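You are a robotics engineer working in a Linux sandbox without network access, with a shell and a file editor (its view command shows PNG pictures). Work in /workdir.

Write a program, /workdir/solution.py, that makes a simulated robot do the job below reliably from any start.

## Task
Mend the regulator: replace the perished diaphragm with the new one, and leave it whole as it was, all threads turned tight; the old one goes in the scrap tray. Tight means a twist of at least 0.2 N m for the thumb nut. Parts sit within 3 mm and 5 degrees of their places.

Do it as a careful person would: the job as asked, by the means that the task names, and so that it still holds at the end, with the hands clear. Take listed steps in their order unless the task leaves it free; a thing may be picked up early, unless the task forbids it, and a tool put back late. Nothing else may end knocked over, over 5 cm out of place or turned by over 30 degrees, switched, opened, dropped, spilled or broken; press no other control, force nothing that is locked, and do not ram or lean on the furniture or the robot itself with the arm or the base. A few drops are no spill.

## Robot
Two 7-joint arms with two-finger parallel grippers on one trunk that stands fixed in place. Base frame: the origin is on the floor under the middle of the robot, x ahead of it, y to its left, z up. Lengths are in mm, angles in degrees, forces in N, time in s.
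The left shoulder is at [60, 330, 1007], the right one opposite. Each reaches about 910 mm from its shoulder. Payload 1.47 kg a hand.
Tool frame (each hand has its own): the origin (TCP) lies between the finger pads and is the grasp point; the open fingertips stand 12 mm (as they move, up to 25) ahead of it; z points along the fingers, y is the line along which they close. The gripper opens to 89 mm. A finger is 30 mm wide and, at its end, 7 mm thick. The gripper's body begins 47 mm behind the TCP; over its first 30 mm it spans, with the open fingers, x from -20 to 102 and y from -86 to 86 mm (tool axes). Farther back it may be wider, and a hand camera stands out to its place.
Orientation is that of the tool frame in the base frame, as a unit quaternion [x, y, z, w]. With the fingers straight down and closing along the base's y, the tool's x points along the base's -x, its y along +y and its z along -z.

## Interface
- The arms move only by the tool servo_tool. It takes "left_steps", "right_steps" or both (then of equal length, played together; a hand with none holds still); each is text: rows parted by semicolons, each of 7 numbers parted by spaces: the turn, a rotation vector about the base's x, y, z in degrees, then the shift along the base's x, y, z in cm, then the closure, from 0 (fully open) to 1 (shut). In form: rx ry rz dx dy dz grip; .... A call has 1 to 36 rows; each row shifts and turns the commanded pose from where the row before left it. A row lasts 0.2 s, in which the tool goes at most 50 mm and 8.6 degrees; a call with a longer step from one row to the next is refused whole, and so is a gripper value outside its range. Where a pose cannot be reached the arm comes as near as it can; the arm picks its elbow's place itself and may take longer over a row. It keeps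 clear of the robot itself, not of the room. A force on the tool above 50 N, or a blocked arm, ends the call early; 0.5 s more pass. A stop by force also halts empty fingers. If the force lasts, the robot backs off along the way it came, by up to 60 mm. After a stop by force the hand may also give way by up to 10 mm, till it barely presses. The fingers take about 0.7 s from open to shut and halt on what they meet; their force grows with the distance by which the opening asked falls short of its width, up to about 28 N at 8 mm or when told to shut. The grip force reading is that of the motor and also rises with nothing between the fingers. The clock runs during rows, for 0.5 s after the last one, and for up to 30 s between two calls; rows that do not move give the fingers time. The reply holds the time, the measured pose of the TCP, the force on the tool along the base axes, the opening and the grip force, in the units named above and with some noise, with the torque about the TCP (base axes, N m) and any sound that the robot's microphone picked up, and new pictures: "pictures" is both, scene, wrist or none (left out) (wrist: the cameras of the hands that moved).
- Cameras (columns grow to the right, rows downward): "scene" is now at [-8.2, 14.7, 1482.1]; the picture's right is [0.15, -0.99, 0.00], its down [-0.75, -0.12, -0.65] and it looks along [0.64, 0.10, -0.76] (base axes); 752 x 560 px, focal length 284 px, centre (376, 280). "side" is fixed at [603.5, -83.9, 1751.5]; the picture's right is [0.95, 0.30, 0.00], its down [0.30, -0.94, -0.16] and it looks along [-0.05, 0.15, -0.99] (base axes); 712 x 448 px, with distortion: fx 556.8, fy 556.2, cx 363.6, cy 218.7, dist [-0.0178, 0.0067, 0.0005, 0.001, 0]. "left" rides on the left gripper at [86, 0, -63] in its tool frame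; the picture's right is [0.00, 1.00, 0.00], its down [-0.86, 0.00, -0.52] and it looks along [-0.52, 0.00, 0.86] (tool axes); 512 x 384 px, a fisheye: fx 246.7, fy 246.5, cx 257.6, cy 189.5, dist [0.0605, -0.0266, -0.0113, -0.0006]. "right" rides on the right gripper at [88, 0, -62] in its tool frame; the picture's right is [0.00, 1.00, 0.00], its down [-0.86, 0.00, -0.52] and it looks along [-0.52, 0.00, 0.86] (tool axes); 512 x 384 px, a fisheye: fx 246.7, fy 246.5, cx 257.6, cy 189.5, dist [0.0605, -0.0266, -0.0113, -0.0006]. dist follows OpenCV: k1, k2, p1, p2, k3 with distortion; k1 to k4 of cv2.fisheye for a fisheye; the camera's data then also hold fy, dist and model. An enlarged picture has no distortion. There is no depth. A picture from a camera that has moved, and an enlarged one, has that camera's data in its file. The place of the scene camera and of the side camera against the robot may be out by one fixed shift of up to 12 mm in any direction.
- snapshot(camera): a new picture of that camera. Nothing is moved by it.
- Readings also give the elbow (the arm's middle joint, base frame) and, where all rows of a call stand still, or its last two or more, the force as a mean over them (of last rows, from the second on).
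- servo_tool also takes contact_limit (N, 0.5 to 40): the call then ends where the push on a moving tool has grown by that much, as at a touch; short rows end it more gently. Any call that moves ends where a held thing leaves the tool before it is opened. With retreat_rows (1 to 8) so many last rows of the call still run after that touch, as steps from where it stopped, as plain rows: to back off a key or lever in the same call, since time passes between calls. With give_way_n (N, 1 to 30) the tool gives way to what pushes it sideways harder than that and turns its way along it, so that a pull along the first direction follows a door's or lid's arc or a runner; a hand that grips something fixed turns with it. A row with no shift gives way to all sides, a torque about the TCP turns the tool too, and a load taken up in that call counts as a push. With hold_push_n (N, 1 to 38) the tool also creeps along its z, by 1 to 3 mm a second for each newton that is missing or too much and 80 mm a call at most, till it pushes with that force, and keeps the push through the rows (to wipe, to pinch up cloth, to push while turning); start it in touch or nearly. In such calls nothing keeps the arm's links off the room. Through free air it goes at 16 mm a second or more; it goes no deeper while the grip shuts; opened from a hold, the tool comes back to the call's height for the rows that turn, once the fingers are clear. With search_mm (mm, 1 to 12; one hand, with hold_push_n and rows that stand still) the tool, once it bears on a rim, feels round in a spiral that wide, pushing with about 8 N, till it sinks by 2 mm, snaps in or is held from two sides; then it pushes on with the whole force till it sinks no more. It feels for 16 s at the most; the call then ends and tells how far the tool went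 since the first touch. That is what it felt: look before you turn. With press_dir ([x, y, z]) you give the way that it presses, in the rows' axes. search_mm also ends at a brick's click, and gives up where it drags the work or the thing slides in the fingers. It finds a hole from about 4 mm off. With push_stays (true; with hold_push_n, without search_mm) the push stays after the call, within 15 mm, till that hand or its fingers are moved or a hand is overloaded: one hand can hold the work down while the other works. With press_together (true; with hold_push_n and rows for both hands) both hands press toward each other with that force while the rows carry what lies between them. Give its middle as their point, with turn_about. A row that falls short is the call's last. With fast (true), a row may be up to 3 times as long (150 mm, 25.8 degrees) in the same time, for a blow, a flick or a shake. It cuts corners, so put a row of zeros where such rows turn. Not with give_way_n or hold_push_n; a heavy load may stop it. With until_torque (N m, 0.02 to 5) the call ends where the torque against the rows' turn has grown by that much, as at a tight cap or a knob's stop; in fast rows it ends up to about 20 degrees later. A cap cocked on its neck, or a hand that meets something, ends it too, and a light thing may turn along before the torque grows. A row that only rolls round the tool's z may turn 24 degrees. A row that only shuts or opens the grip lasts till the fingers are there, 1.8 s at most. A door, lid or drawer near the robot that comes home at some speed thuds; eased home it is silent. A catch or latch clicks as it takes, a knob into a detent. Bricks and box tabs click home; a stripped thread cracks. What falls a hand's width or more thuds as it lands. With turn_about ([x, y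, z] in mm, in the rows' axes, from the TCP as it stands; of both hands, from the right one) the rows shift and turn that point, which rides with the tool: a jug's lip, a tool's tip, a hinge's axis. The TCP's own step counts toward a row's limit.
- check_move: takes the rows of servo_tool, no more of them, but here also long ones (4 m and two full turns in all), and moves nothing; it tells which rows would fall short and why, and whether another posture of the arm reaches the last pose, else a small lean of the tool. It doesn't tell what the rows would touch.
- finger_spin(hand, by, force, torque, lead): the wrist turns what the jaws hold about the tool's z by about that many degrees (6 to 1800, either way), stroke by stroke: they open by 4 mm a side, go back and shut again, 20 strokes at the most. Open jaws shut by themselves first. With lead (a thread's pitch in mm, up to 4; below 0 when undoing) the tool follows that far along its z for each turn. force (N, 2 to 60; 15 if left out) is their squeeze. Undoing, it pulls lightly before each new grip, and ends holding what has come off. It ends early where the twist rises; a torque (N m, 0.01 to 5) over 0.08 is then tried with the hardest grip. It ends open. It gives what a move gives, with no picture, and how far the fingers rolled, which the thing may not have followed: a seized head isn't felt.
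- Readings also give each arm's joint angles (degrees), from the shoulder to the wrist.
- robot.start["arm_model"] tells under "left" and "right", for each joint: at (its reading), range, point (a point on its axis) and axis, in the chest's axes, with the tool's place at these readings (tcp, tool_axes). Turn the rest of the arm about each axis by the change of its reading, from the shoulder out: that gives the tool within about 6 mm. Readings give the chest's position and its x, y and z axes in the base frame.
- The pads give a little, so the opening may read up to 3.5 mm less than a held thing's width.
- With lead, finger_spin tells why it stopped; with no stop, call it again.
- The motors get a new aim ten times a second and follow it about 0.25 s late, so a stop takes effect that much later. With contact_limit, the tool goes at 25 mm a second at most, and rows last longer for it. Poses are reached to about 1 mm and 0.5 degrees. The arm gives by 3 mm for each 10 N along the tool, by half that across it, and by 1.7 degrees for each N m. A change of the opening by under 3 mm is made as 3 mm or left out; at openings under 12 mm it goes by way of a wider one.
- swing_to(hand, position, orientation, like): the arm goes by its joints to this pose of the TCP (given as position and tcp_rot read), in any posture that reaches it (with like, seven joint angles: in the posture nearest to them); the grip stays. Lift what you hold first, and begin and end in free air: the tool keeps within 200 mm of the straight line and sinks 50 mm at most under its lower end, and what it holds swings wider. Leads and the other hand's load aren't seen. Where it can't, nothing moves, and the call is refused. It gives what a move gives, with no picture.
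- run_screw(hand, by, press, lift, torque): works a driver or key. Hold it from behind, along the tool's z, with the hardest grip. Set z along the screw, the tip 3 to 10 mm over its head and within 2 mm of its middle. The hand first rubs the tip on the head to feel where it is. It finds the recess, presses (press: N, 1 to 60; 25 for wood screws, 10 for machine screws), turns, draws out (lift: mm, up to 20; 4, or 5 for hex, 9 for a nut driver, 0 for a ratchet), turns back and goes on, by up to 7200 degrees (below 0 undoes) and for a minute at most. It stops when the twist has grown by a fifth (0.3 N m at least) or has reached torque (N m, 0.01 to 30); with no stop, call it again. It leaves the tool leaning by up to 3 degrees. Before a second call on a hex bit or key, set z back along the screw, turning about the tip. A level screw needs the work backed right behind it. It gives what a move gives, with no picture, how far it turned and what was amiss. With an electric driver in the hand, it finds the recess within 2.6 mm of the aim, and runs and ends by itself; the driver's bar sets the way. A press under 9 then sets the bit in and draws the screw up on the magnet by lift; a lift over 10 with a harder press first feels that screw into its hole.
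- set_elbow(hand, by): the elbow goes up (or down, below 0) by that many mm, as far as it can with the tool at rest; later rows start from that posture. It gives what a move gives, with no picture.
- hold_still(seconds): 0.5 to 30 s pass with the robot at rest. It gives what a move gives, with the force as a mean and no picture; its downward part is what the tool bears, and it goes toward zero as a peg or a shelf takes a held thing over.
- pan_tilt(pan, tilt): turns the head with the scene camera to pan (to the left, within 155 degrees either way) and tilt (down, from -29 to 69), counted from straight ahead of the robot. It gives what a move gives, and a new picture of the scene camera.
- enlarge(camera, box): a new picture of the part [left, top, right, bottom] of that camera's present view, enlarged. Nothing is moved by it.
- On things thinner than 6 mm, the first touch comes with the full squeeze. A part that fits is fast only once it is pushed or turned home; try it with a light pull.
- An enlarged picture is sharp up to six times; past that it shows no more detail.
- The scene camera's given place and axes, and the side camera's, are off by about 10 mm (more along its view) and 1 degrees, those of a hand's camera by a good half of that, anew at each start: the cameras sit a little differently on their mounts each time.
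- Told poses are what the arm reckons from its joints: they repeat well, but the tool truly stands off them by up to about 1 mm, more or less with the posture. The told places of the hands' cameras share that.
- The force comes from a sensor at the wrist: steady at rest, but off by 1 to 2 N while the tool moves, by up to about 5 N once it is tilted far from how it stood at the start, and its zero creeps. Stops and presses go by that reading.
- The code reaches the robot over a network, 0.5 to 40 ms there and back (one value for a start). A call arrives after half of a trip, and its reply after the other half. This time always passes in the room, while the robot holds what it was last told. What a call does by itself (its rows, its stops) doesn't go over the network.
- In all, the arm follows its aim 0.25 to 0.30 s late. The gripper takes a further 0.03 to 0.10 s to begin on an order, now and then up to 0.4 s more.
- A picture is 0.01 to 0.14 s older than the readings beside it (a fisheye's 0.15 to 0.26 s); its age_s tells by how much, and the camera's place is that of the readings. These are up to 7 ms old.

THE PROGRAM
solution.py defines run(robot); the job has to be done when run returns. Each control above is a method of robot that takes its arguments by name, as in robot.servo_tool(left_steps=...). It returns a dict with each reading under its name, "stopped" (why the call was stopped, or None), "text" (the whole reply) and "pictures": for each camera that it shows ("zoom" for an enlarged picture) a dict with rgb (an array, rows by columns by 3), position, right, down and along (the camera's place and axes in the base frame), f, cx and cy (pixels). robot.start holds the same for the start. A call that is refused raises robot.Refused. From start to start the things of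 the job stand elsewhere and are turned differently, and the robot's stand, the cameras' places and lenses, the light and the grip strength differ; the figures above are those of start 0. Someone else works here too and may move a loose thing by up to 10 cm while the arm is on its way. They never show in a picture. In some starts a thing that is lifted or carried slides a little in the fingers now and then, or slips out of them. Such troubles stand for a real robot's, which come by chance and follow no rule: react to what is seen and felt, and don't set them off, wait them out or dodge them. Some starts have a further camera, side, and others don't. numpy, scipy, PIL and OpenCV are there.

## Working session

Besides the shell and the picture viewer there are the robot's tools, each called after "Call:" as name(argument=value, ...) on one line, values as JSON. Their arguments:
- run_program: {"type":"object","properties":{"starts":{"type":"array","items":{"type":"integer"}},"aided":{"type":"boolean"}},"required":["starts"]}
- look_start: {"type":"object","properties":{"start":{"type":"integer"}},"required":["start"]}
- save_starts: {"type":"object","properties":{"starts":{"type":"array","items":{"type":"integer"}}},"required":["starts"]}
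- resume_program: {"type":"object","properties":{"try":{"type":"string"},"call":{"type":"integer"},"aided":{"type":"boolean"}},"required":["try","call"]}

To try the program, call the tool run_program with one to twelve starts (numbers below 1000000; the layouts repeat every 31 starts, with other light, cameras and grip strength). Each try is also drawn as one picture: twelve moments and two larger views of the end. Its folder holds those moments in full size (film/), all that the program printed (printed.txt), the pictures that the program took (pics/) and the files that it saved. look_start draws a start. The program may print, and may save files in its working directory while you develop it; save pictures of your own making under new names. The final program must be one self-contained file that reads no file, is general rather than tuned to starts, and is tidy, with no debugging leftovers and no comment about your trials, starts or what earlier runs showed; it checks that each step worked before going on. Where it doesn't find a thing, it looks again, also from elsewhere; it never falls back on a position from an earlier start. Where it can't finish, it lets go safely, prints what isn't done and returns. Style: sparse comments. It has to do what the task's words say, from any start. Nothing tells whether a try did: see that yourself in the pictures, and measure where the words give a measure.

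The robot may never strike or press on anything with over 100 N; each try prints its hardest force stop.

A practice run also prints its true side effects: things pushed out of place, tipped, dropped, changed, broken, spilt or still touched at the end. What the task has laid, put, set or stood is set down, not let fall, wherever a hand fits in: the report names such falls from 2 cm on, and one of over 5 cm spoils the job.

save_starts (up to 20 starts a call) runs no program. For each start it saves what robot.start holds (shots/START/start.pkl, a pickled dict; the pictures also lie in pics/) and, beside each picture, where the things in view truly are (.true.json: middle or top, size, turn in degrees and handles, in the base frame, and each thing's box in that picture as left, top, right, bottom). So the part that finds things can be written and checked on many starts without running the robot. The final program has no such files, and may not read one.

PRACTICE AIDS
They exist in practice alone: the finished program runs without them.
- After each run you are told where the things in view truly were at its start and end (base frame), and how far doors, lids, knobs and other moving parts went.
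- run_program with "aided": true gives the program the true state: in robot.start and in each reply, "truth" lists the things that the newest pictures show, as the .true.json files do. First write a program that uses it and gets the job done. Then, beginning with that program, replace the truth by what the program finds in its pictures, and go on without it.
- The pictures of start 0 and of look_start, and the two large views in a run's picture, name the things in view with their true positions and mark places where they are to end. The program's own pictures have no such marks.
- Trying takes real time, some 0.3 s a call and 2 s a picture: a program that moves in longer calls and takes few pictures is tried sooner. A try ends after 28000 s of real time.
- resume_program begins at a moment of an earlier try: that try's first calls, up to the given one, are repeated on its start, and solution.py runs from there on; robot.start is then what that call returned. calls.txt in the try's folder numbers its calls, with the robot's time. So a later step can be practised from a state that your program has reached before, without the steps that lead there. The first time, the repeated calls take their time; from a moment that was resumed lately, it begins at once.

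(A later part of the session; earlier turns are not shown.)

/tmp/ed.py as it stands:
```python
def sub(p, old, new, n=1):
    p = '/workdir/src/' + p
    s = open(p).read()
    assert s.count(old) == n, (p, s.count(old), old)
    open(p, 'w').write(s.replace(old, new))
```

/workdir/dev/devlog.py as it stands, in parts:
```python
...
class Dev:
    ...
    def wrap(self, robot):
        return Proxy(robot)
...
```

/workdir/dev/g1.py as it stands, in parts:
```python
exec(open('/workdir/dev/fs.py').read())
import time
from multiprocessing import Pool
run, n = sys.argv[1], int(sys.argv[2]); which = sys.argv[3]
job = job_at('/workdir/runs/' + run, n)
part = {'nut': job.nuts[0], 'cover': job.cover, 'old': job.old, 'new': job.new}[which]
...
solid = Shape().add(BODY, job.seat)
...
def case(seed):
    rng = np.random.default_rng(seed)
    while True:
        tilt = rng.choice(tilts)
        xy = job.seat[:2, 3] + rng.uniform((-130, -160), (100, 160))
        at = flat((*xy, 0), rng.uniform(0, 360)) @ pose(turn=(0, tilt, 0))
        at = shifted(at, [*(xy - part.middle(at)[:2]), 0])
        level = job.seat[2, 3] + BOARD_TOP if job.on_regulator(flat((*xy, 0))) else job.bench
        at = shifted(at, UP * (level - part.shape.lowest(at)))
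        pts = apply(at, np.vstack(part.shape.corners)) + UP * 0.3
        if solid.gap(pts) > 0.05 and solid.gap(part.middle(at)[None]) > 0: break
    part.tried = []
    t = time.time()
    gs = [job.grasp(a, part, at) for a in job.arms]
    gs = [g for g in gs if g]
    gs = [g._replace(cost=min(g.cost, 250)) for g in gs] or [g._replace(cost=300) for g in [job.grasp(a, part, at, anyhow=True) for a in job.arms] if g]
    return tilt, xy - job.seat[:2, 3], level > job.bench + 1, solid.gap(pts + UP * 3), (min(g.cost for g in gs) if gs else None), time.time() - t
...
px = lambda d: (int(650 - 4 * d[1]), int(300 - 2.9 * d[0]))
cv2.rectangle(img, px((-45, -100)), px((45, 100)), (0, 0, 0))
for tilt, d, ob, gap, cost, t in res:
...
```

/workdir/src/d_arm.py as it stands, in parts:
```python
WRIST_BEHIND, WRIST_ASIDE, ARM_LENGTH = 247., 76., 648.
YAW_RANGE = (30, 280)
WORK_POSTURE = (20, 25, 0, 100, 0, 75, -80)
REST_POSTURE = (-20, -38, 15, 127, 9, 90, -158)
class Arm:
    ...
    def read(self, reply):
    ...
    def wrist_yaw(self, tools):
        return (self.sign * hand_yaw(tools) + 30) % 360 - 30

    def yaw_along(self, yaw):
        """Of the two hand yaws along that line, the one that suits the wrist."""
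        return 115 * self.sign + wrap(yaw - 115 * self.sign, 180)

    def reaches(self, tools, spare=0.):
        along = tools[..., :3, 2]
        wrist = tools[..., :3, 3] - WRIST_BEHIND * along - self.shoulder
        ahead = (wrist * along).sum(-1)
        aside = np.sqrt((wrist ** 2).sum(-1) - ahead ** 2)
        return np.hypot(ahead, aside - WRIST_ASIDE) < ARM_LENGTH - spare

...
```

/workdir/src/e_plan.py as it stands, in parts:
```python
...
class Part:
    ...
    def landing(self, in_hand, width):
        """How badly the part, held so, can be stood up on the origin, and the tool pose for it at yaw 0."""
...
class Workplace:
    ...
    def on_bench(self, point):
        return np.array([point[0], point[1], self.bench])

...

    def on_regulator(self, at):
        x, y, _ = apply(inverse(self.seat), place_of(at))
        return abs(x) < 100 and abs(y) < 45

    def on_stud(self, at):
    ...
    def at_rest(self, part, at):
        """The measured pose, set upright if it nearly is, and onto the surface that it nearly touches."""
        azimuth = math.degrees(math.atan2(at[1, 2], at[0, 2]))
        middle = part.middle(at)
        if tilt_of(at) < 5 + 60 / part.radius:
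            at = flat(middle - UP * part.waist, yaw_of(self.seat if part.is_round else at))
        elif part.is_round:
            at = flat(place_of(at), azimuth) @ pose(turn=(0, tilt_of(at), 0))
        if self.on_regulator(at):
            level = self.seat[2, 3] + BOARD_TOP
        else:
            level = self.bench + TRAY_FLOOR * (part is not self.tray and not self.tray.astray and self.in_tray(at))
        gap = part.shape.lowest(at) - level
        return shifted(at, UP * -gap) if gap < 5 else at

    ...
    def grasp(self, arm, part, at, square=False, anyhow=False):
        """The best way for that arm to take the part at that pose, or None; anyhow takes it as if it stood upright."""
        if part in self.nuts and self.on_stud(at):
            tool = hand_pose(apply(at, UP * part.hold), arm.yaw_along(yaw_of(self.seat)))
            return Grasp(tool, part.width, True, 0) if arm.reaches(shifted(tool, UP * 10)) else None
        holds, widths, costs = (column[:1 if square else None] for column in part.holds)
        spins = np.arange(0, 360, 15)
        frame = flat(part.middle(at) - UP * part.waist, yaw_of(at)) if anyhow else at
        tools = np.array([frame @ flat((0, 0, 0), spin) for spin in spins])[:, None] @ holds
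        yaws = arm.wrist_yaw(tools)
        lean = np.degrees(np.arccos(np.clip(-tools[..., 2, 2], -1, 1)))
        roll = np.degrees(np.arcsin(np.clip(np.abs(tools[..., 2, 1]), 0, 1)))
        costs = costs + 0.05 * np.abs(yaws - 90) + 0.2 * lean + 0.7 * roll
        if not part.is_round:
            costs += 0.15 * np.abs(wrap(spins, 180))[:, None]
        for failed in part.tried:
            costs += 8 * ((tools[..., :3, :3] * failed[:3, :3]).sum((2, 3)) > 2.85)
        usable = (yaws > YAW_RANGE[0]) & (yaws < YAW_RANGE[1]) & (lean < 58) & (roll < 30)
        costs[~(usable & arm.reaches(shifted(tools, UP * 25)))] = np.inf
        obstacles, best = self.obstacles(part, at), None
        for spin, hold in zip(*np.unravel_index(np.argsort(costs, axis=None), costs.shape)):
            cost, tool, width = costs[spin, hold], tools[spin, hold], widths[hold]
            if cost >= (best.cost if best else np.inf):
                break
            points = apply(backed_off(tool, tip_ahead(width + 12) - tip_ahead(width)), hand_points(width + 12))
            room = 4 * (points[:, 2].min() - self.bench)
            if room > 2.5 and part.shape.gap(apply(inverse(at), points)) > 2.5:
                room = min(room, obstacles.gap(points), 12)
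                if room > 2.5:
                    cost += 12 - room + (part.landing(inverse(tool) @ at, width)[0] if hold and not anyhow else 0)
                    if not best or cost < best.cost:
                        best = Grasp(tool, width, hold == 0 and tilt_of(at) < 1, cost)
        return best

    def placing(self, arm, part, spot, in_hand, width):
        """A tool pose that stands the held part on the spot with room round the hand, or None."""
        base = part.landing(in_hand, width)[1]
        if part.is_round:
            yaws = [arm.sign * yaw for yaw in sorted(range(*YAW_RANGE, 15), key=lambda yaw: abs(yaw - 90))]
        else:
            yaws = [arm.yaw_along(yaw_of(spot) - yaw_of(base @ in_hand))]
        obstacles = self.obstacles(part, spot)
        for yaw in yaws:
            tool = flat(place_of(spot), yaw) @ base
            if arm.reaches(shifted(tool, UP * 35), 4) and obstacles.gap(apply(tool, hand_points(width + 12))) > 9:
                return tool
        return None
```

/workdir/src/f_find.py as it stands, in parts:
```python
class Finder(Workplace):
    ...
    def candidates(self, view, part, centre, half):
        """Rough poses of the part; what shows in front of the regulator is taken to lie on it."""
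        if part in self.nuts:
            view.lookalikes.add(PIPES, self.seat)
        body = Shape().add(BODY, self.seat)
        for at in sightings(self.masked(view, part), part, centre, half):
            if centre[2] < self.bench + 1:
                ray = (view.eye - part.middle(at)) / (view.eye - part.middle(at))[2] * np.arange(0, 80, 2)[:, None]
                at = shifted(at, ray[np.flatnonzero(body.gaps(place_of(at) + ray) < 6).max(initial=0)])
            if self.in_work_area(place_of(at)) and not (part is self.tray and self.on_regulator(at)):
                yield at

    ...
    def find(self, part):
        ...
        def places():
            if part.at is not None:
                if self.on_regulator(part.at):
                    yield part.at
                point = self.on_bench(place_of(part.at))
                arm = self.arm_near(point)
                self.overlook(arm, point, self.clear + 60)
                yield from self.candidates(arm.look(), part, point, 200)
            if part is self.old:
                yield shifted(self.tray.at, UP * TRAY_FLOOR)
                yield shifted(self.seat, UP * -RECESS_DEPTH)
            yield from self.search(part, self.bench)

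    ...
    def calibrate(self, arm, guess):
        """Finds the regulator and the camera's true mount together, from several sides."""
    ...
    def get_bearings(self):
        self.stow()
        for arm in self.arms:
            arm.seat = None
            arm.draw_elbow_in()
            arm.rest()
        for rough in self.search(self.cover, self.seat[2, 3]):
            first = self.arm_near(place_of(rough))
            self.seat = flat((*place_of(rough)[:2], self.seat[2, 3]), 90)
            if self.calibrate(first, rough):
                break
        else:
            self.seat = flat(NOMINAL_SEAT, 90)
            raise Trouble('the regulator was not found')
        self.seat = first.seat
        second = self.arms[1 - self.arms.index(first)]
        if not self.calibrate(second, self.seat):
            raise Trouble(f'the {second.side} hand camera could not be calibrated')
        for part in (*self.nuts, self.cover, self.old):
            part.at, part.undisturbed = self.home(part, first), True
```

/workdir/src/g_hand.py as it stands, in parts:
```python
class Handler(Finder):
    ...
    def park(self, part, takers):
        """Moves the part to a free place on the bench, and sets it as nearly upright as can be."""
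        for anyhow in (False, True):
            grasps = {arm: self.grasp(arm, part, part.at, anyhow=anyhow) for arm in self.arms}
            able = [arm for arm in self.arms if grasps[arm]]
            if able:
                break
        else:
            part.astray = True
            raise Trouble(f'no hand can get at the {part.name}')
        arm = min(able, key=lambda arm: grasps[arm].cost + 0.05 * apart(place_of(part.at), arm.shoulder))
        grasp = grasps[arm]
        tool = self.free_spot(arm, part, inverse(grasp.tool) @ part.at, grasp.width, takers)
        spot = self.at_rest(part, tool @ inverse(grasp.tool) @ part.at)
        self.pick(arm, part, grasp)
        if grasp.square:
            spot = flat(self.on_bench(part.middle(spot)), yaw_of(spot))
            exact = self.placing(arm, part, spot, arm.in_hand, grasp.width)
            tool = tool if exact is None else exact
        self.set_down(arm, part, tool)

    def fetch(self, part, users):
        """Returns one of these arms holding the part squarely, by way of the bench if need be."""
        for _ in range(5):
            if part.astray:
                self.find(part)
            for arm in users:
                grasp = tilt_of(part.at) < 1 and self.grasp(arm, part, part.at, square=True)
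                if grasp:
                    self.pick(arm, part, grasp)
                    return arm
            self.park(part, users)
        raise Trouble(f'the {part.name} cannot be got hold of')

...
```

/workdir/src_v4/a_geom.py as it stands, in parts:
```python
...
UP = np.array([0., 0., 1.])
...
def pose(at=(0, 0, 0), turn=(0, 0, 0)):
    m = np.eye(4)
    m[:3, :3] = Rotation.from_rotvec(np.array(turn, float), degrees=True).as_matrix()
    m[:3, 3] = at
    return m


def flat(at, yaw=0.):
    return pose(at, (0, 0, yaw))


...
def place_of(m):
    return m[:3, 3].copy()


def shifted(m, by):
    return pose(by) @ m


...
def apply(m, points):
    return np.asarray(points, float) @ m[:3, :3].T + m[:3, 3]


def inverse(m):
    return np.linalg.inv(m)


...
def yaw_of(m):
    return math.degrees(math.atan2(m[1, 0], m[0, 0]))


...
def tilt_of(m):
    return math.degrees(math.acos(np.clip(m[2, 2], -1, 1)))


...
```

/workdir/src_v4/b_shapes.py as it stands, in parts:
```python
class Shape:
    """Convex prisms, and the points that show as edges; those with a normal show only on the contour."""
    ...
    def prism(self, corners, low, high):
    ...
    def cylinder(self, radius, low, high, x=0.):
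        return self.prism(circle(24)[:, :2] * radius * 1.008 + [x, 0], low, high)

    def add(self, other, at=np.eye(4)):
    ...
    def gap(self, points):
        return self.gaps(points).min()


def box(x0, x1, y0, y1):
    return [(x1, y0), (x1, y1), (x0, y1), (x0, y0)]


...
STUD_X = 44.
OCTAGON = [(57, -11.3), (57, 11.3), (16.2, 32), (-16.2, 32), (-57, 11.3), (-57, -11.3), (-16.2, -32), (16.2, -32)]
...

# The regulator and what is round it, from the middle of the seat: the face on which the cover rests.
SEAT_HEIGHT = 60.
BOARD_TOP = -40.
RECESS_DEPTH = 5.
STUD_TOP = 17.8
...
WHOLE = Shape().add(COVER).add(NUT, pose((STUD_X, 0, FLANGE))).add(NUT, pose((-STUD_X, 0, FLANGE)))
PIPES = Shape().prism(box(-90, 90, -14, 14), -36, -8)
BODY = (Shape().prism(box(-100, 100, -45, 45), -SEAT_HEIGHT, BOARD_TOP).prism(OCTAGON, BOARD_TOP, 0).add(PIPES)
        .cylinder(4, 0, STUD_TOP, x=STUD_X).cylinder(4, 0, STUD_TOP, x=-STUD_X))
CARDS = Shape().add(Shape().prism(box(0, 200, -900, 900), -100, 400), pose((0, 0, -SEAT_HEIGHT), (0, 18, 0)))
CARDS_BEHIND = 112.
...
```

View /workdir/v.png

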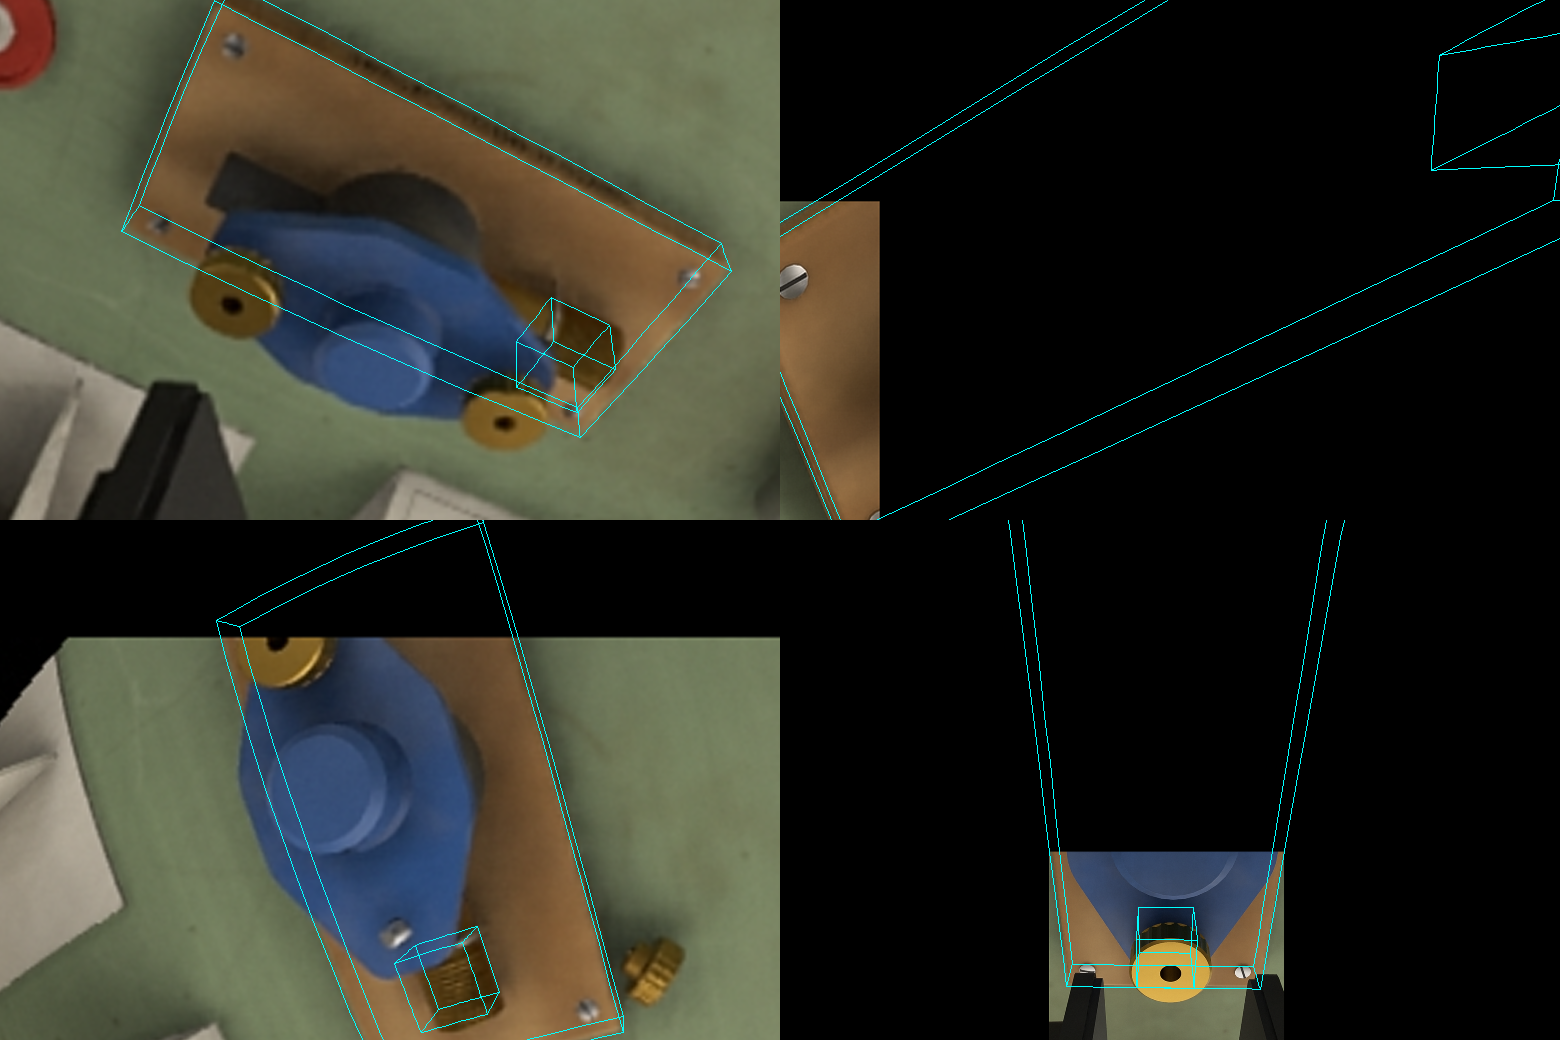

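```bash
cd /workdir; for s in 63 31 64 42 45; do echo "--- $s"; W=170 dev/lg 030_start$s 90 | grep -B4 -A2 "no longer where\|no hand" | grep -v "gripped\|DROPPED"; done
```

```text
--- 63
  474 #207 set down thumb nut [600.4  11.6 770.6] y90.2 t19.9 w25.9 f[-0.2, -0.3, 0.8] tq[0.0, -0.04, -0.02] True 0.6
  489 #216   examine thumb nut [600.6  21.5 739.7] y89.9 t2.2 0.79 | err [-0.4  0.2 -0.3] ty 72.0 tilt 0
  489 #216 pick thumb nut left [600.6  21.1 767.7] y90 lean -0 roll 0 26 True 0
  500 #218   see thumb nut [597.6  27.1 739.8] y90.1 t0.0 0.0 0.0 | err [-14.4 -68.9  -6.2] ty 62.0 tilt 70
  500 #218 TROUBLE the thumb nut is no longer where it was
  513 #227   examine thumb nut [610.6  86.2 751.6] y133.0 t88.6 0.88 | err [-0.   0.2 -0.3] ty -3.0 tilt 90
  527 #229 pick thumb nut left [605.1  97.9 775.8] y87 lean 28 roll -15 26 False 128
--- 31
  667 #303 set down thumb nut [550.8  47.3 770.9] y-90.0 t20.0 w25.7 f[-0.4, 0.3, 0.0] tq[-0.07, -0.04, 0.0] True 1.4
  680 #312   examine thumb nut [551.9  35.7 740.6] y-0.0 t0.8 0.89 | err [ 0.8 -0.4  0.6] ty 101.0 tilt 0
  680 #312 pick thumb nut left [551.8  35.5 767.7] y90 lean -0 roll 0 26 True 0
  696 #318   see thumb nut [548.8  27.5 739.8] y90.1 t0.0 0.0 0.0 | err [-15.2 -82.5  -0.2] ty 98.0 tilt 0
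  696 #318 TROUBLE the thumb nut is no longer where it was
  710 #327   examine thumb nut [563.7 110.3 740.9] y150.1 t1.2 0.82 | err [-0.2  0.1  0.9] ty 98.0 tilt 0
  710 #327 pick thumb nut left [563.8 110.1 767.7] y90 lean -0 roll 0 26 True 0
--- 64
  382 #173   examine thumb nut [589.9 -90.6 739.9] y-89.9 t2.5 0.86 | err [ 0.9  1.  -0.1] ty -168.0 tilt 0
  394 #175 pick thumb nut right [586.4 -91.1 771.6] y180 lean 10 roll 0 26 False 35
  400 #177   see thumb nut [594.1 -99.3 740. ] y89.8 t0.0 0.1 0.0 | err [ 51.1 -65.3  -0. ] ty -167.0 tilt 0
  400 #177 TROUBLE the thumb nut is no longer where it was
  414 #186   examine thumb nut [544.1 -32.7 739.6] y-102.8 t1.3 0.85 | err [ 1.1  1.1 -0.4] ty -167.0 tilt 0
  414 #186 pick thumb nut right [544.1 -33.  767.9] y-90 lean -0 roll 0 26 True 0
--- 42
  604 #263 set down thumb nut [545.   11.5 771.1] y-89.9 t19.9 w26.0 f[0.1, 0.4, 0.9] tq[0.0, -0.01, 0.01] True 1.4
  618 #272   examine thumb nut [544.7   2.5 739.7] y-90.0 t3.0 0.9 | err [-0.2 -0.9 -0.3] ty 35.0 tilt 0
  618 #272 pick thumb nut left [544.8   1.9 767.4] y120 lean -0 roll 0 26 True 1
  635 #278   see thumb nut [545.8  10.9 739.5] y89.8 t0.0 0.0 0.0 | err [ 27.8 -61.1  -0.5] ty 36.0 tilt 0
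  635 #278 TROUBLE the thumb nut is no longer where it was
  649 #287   examine thumb nut [517.3  71.9 739.8] y90.2 t1.9 0.9 | err [-0.9  0.2 -0.2] ty 36.0 tilt 0
  649 #287 pick thumb nut left [517.1  72.3 767.4] y90 lean -0 roll 0 26 True 0
--- 45
  239 #104   see thumb nut [551.2  18.9 739.9] y90.9 t0.0 1.0 1.0 | err [ 0.2 -0.1 -0.1] ty -38.0 tilt 0
  270 #120   examine thumb nut [590.7   2.3 754.8] y-26.2 t179.3 0.84 | err [ 0.7 -0.6 -1.2] ty -112.0 tilt 180
  270 #120 TROUBLE no hand can get at the thumb nut
  292 #128   examine thumb nut [591.2   2.5 755.5] y-102.2 t178.1 0.76 | err [ 1.  -0.7 -0.5] ty -112.0 tilt 180
  292 #128 TROUBLE no hand can get at the thumb nut
  318 #136   examine thumb nut [590.8   2.5 755.2] y-25.7 t179.3 0.86 | err [ 0.8 -0.5 -0.8] ty -112.0 tilt 180
  340 #142 pick thumb nut right [580.6  -1.4 769.8] y-160 lean -0 roll -1 26 False 295
--
  859 #385   examine thumb nut [587.4  -5.  755.5] y-0.0 t178.3 0.76 | err [ 0.2 -0.2 -0.5] ty -125.0 tilt 180
  872 #387 pick thumb nut left [578.7  -3.8 771.1] y175 lean 49 roll 1 26 False 241
  878 #389   see thumb nut [595.5   1.2 756.5] y54.9 t178.3 0.08 0.0 | err [ 19.3 -73.    0.6] ty -117.0 tilt 180
  878 #389 TROUBLE the thumb nut is no longer where it was
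  896 #398   examine thumb nut [575.9  74.3 755.1] y-179.9 t179.2 0.84 | err [ 0.   0.4 -0.9] ty -117.0 tilt 180
  906 #400 pick thumb nut left [567.5  77.4 770.7] y158 lean 50 roll -1 26 False 235
```

```bash
cd /workdir; python3 - <<'E'
exec(open('/tmp/ed.py').read())
sub('b_shapes.py','''# The regulator and what is round it, from the middle of the seat: the face on which the cover rests.
SEAT_HEIGHT = 60.
BOARD_TOP = -40.
''','''# The regulator and what is round it, from the middle of the face on which the cover rests; x points to the inlet.
SEAT_HEIGHT = 60.
BOARD_TOP = -42.
''')
sub('b_shapes.py','''PIPES = Shape().prism(box(-90, 90, -14, 14), -36, -8)
BODY = (Shape().prism(box(-100, 100, -45, 45), -SEAT_HEIGHT, BOARD_TOP).prism(OCTAGON, BOARD_TOP, 0).add(PIPES)
        .cylinder(4, 0, STUD_TOP, x=STUD_X).cylinder(4, 0, STUD_TOP, x=-STUD_X))
''','''BOARD = Shape().prism(box(-89.5, 110.5, -50, 50), -SEAT_HEIGHT, BOARD_TOP)
PIPES = Shape().prism(box(-68, 90, -14, 14), BOARD_TOP, -12)
BODY = (Shape().add(BOARD).add(PIPES).prism(OCTAGON, BOARD_TOP, 0)
        .cylinder(4, 0, STUD_TOP, x=STUD_X).cylinder(4, 0, STUD_TOP, x=-STUD_X))
''')
sub('e_plan.py','''        x, y, _ = apply(inverse(self.seat), place_of(at))
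        return abs(x) < 100 and abs(y) < 45
''','''        return BOARD.gap(apply(inverse(self.seat), [self.on_bench(place_of(at)) + UP])) < 0
''')
sub('e_plan.py','''        """The measured pose, set upright if it nearly is, and onto the surface that it nearly touches."""
        azimuth = math.degrees(math.atan2(at[1, 2], at[0, 2]))
        middle = part.middle(at)
        if tilt_of(at) < 5 + 60 / part.radius:
            at = flat(middle - UP * part.waist, yaw_of(self.seat if part.is_round else at))
        elif part.is_round:
            at = flat(place_of(at), azimuth) @ pose(turn=(0, tilt_of(at), 0))
        if self.on_regulator(at):
''','''        """The measured pose, set level if it nearly is, and onto the surface that it nearly touches."""
        middle, tilt = part.middle(at), tilt_of(at)
        if abs(wrap(tilt, 180)) < 5 + 60 / part.radius:
            yaw = yaw_of(self.seat if part.is_round else at)
            at = flat(middle, yaw) @ pose(turn=(180 * (tilt > 90), 0, 0)) @ pose(UP * -part.waist)
        elif part.is_round:
            at = flat(place_of(at), math.degrees(math.atan2(at[1, 2], at[0, 2]))) @ pose(turn=(0, tilt, 0))
        if self.on_regulator(middle):
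''')
sub('e_plan.py','''    def on_regulator(self, at):
        return BOARD.gap(apply(inverse(self.seat), [self.on_bench(place_of(at)) + UP])) < 0
''','''    def on_regulator(self, point):
        return BOARD.gap(apply(inverse(self.seat), [self.on_bench(point) + UP])) < 0
''')
sub('f_find.py','self.on_regulator(at))','self.on_regulator(place_of(at)))')
sub('f_find.py','self.on_regulator(part.at)','self.on_regulator(part.middle())')
sub('f_find.py','''            self.seat = flat((*place_of(rough)[:2], self.seat[2, 3]), 90)
            if self.calibrate(first, rough):
''','''            self.seat = flat((*place_of(rough)[:2], self.seat[2, 3]), yaw_of(rough) % 180)
            if self.calibrate(first, self.seat):
''')
sub('d_arm.py','''YAW_RANGE = (30, 280)
''','')
sub('d_arm.py','''    def yaw_along(self, yaw):
''','''    def wrist_turns_to(self, tools):
        """The wrist's stop lies where the hand camera points back at the shoulder."""
        wrist = tools[..., :3, 3] - WRIST_BEHIND * tools[..., :3, 2] - self.shoulder
        inward = np.degrees(np.arctan2(-self.sign * wrist[..., 1], wrist[..., 0]))
        yaws = self.wrist_yaw(tools)
        return (yaws > np.clip(28 - inward, -20, 29)) & (yaws < 280)

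    def yaw_along(self, yaw):
''')
sub('e_plan.py','''        yaws = arm.wrist_yaw(tools)
        lean =''','''        lean =''')
sub('e_plan.py','0.05 * np.abs(yaws - 90)','0.05 * np.abs(arm.wrist_yaw(tools) - 90)')
sub('e_plan.py','''        usable = (yaws > YAW_RANGE[0]) & (yaws < YAW_RANGE[1]) & (lean < 58) & (roll < 30)
        costs[~(usable & arm.reaches(shifted(tools, UP * 25)))] = np.inf
''','''        costs[(lean > 58) | (roll > 30) | ~arm.wrist_turns_to(tools) | ~arm.reaches(shifted(tools, UP * 25))] = np.inf
''')
sub('e_plan.py','sorted(range(*YAW_RANGE, 15), key','sorted(range(30, 280, 15), key')
sub('e_plan.py','''                    cost += 12 - room + (part.landing(inverse(tool) @ at, width)[0] if hold and not anyhow else 0)
''','''                    cost += (12 - room) * (1 + 5 * len(part.tried))
                    cost += part.landing(inverse(tool) @ at, width)[0] if hold and not anyhow else 0
''')
sub('g_hand.py','''        for anyhow in (False, True):
''','''        for anyhow in sorted((False, True), reverse=len(part.tried) > 2):
''')
sub('g_hand.py','''                if grasp:
                    self.pick''','''                if grasp and grasp.cost < 40:
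                    self.pick''')
s=open('dev/g1.py').read()
s=s.replace("job.on_regulator(flat((*xy, 0)))","job.on_regulator(xy)").replace("px((-45, -100)), px((45, 100))","px((-50, -89.5)), px((50, 110.5))")
s=s.replace("if solid.gap(pts) > 0.05 and","if 0.05 < solid.gap(pts) and (level > job.bench + 1 or solid.gap(pts) < NEAR) and xy[0] - job.seat[0, 3] < BACK and").replace("import time","import time\nNEAR=float(sys.argv[5]); BACK=float(sys.argv[6])")
open('dev/g1.py','w').write(s)
E
./build.sh dev; time OMP_NUM_THREADS=1 python3 dev/g1.py 029_start31 101 nut 250 4 30
```

```text
1551 solution.py
Still running in the background as job /tmp/bash_jobs.1000/24aae06212c7 (pid 9108).
```

View /workdir/v.png

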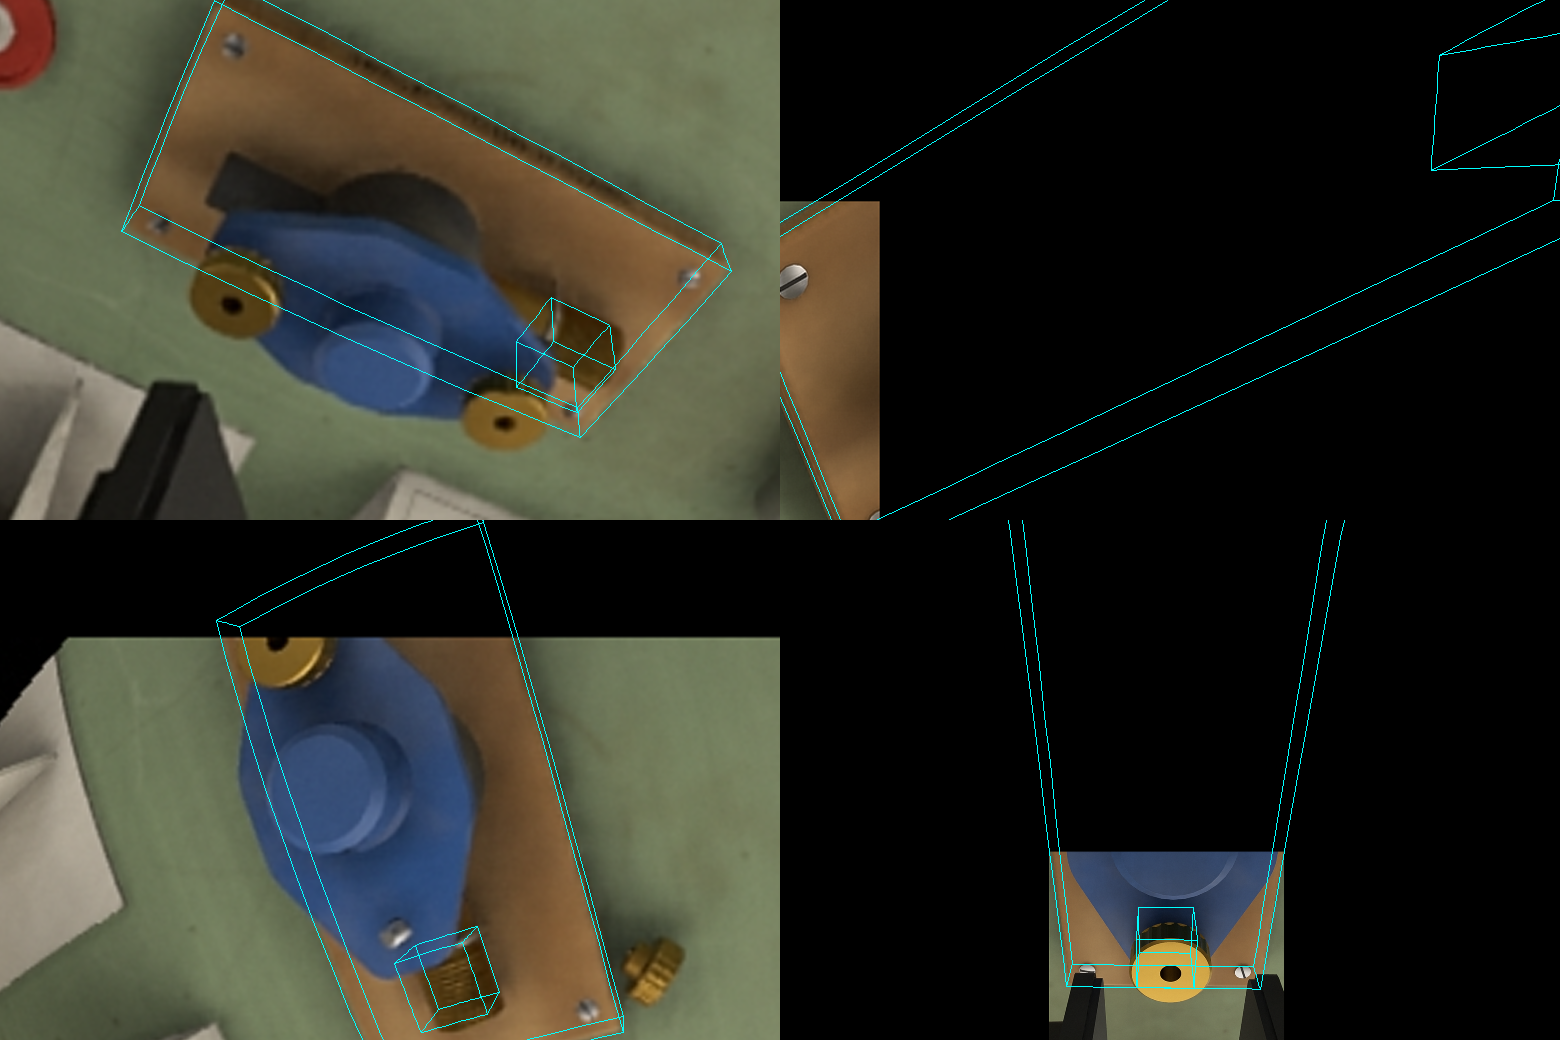

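```bash
cd /workdir; cat /tmp/bash_jobs.1000/24aae06212c7/stdout; cat /tmp/bash_jobs.1000/24aae06212c7/rc; ps aux | grep python | head; wc -l src/*.py solution.py
```

```text
1551 solution.py
agent     9147  0.0  0.0   4320  2636 ?        S    10:12   0:00 grep python
    92 src/a_geom.py
   153 src/b_shapes.py
   285 src/c_vision.py
   197 src/d_arm.py
   180 src/e_plan.py
   213 src/f_find.py
   174 src/g_hand.py
   175 src/h_job.py
  1551 solution.py
  3020 totalcat: /tmp/bash_jobs.1000/24aae06212c7/rc: No such file or directory
```

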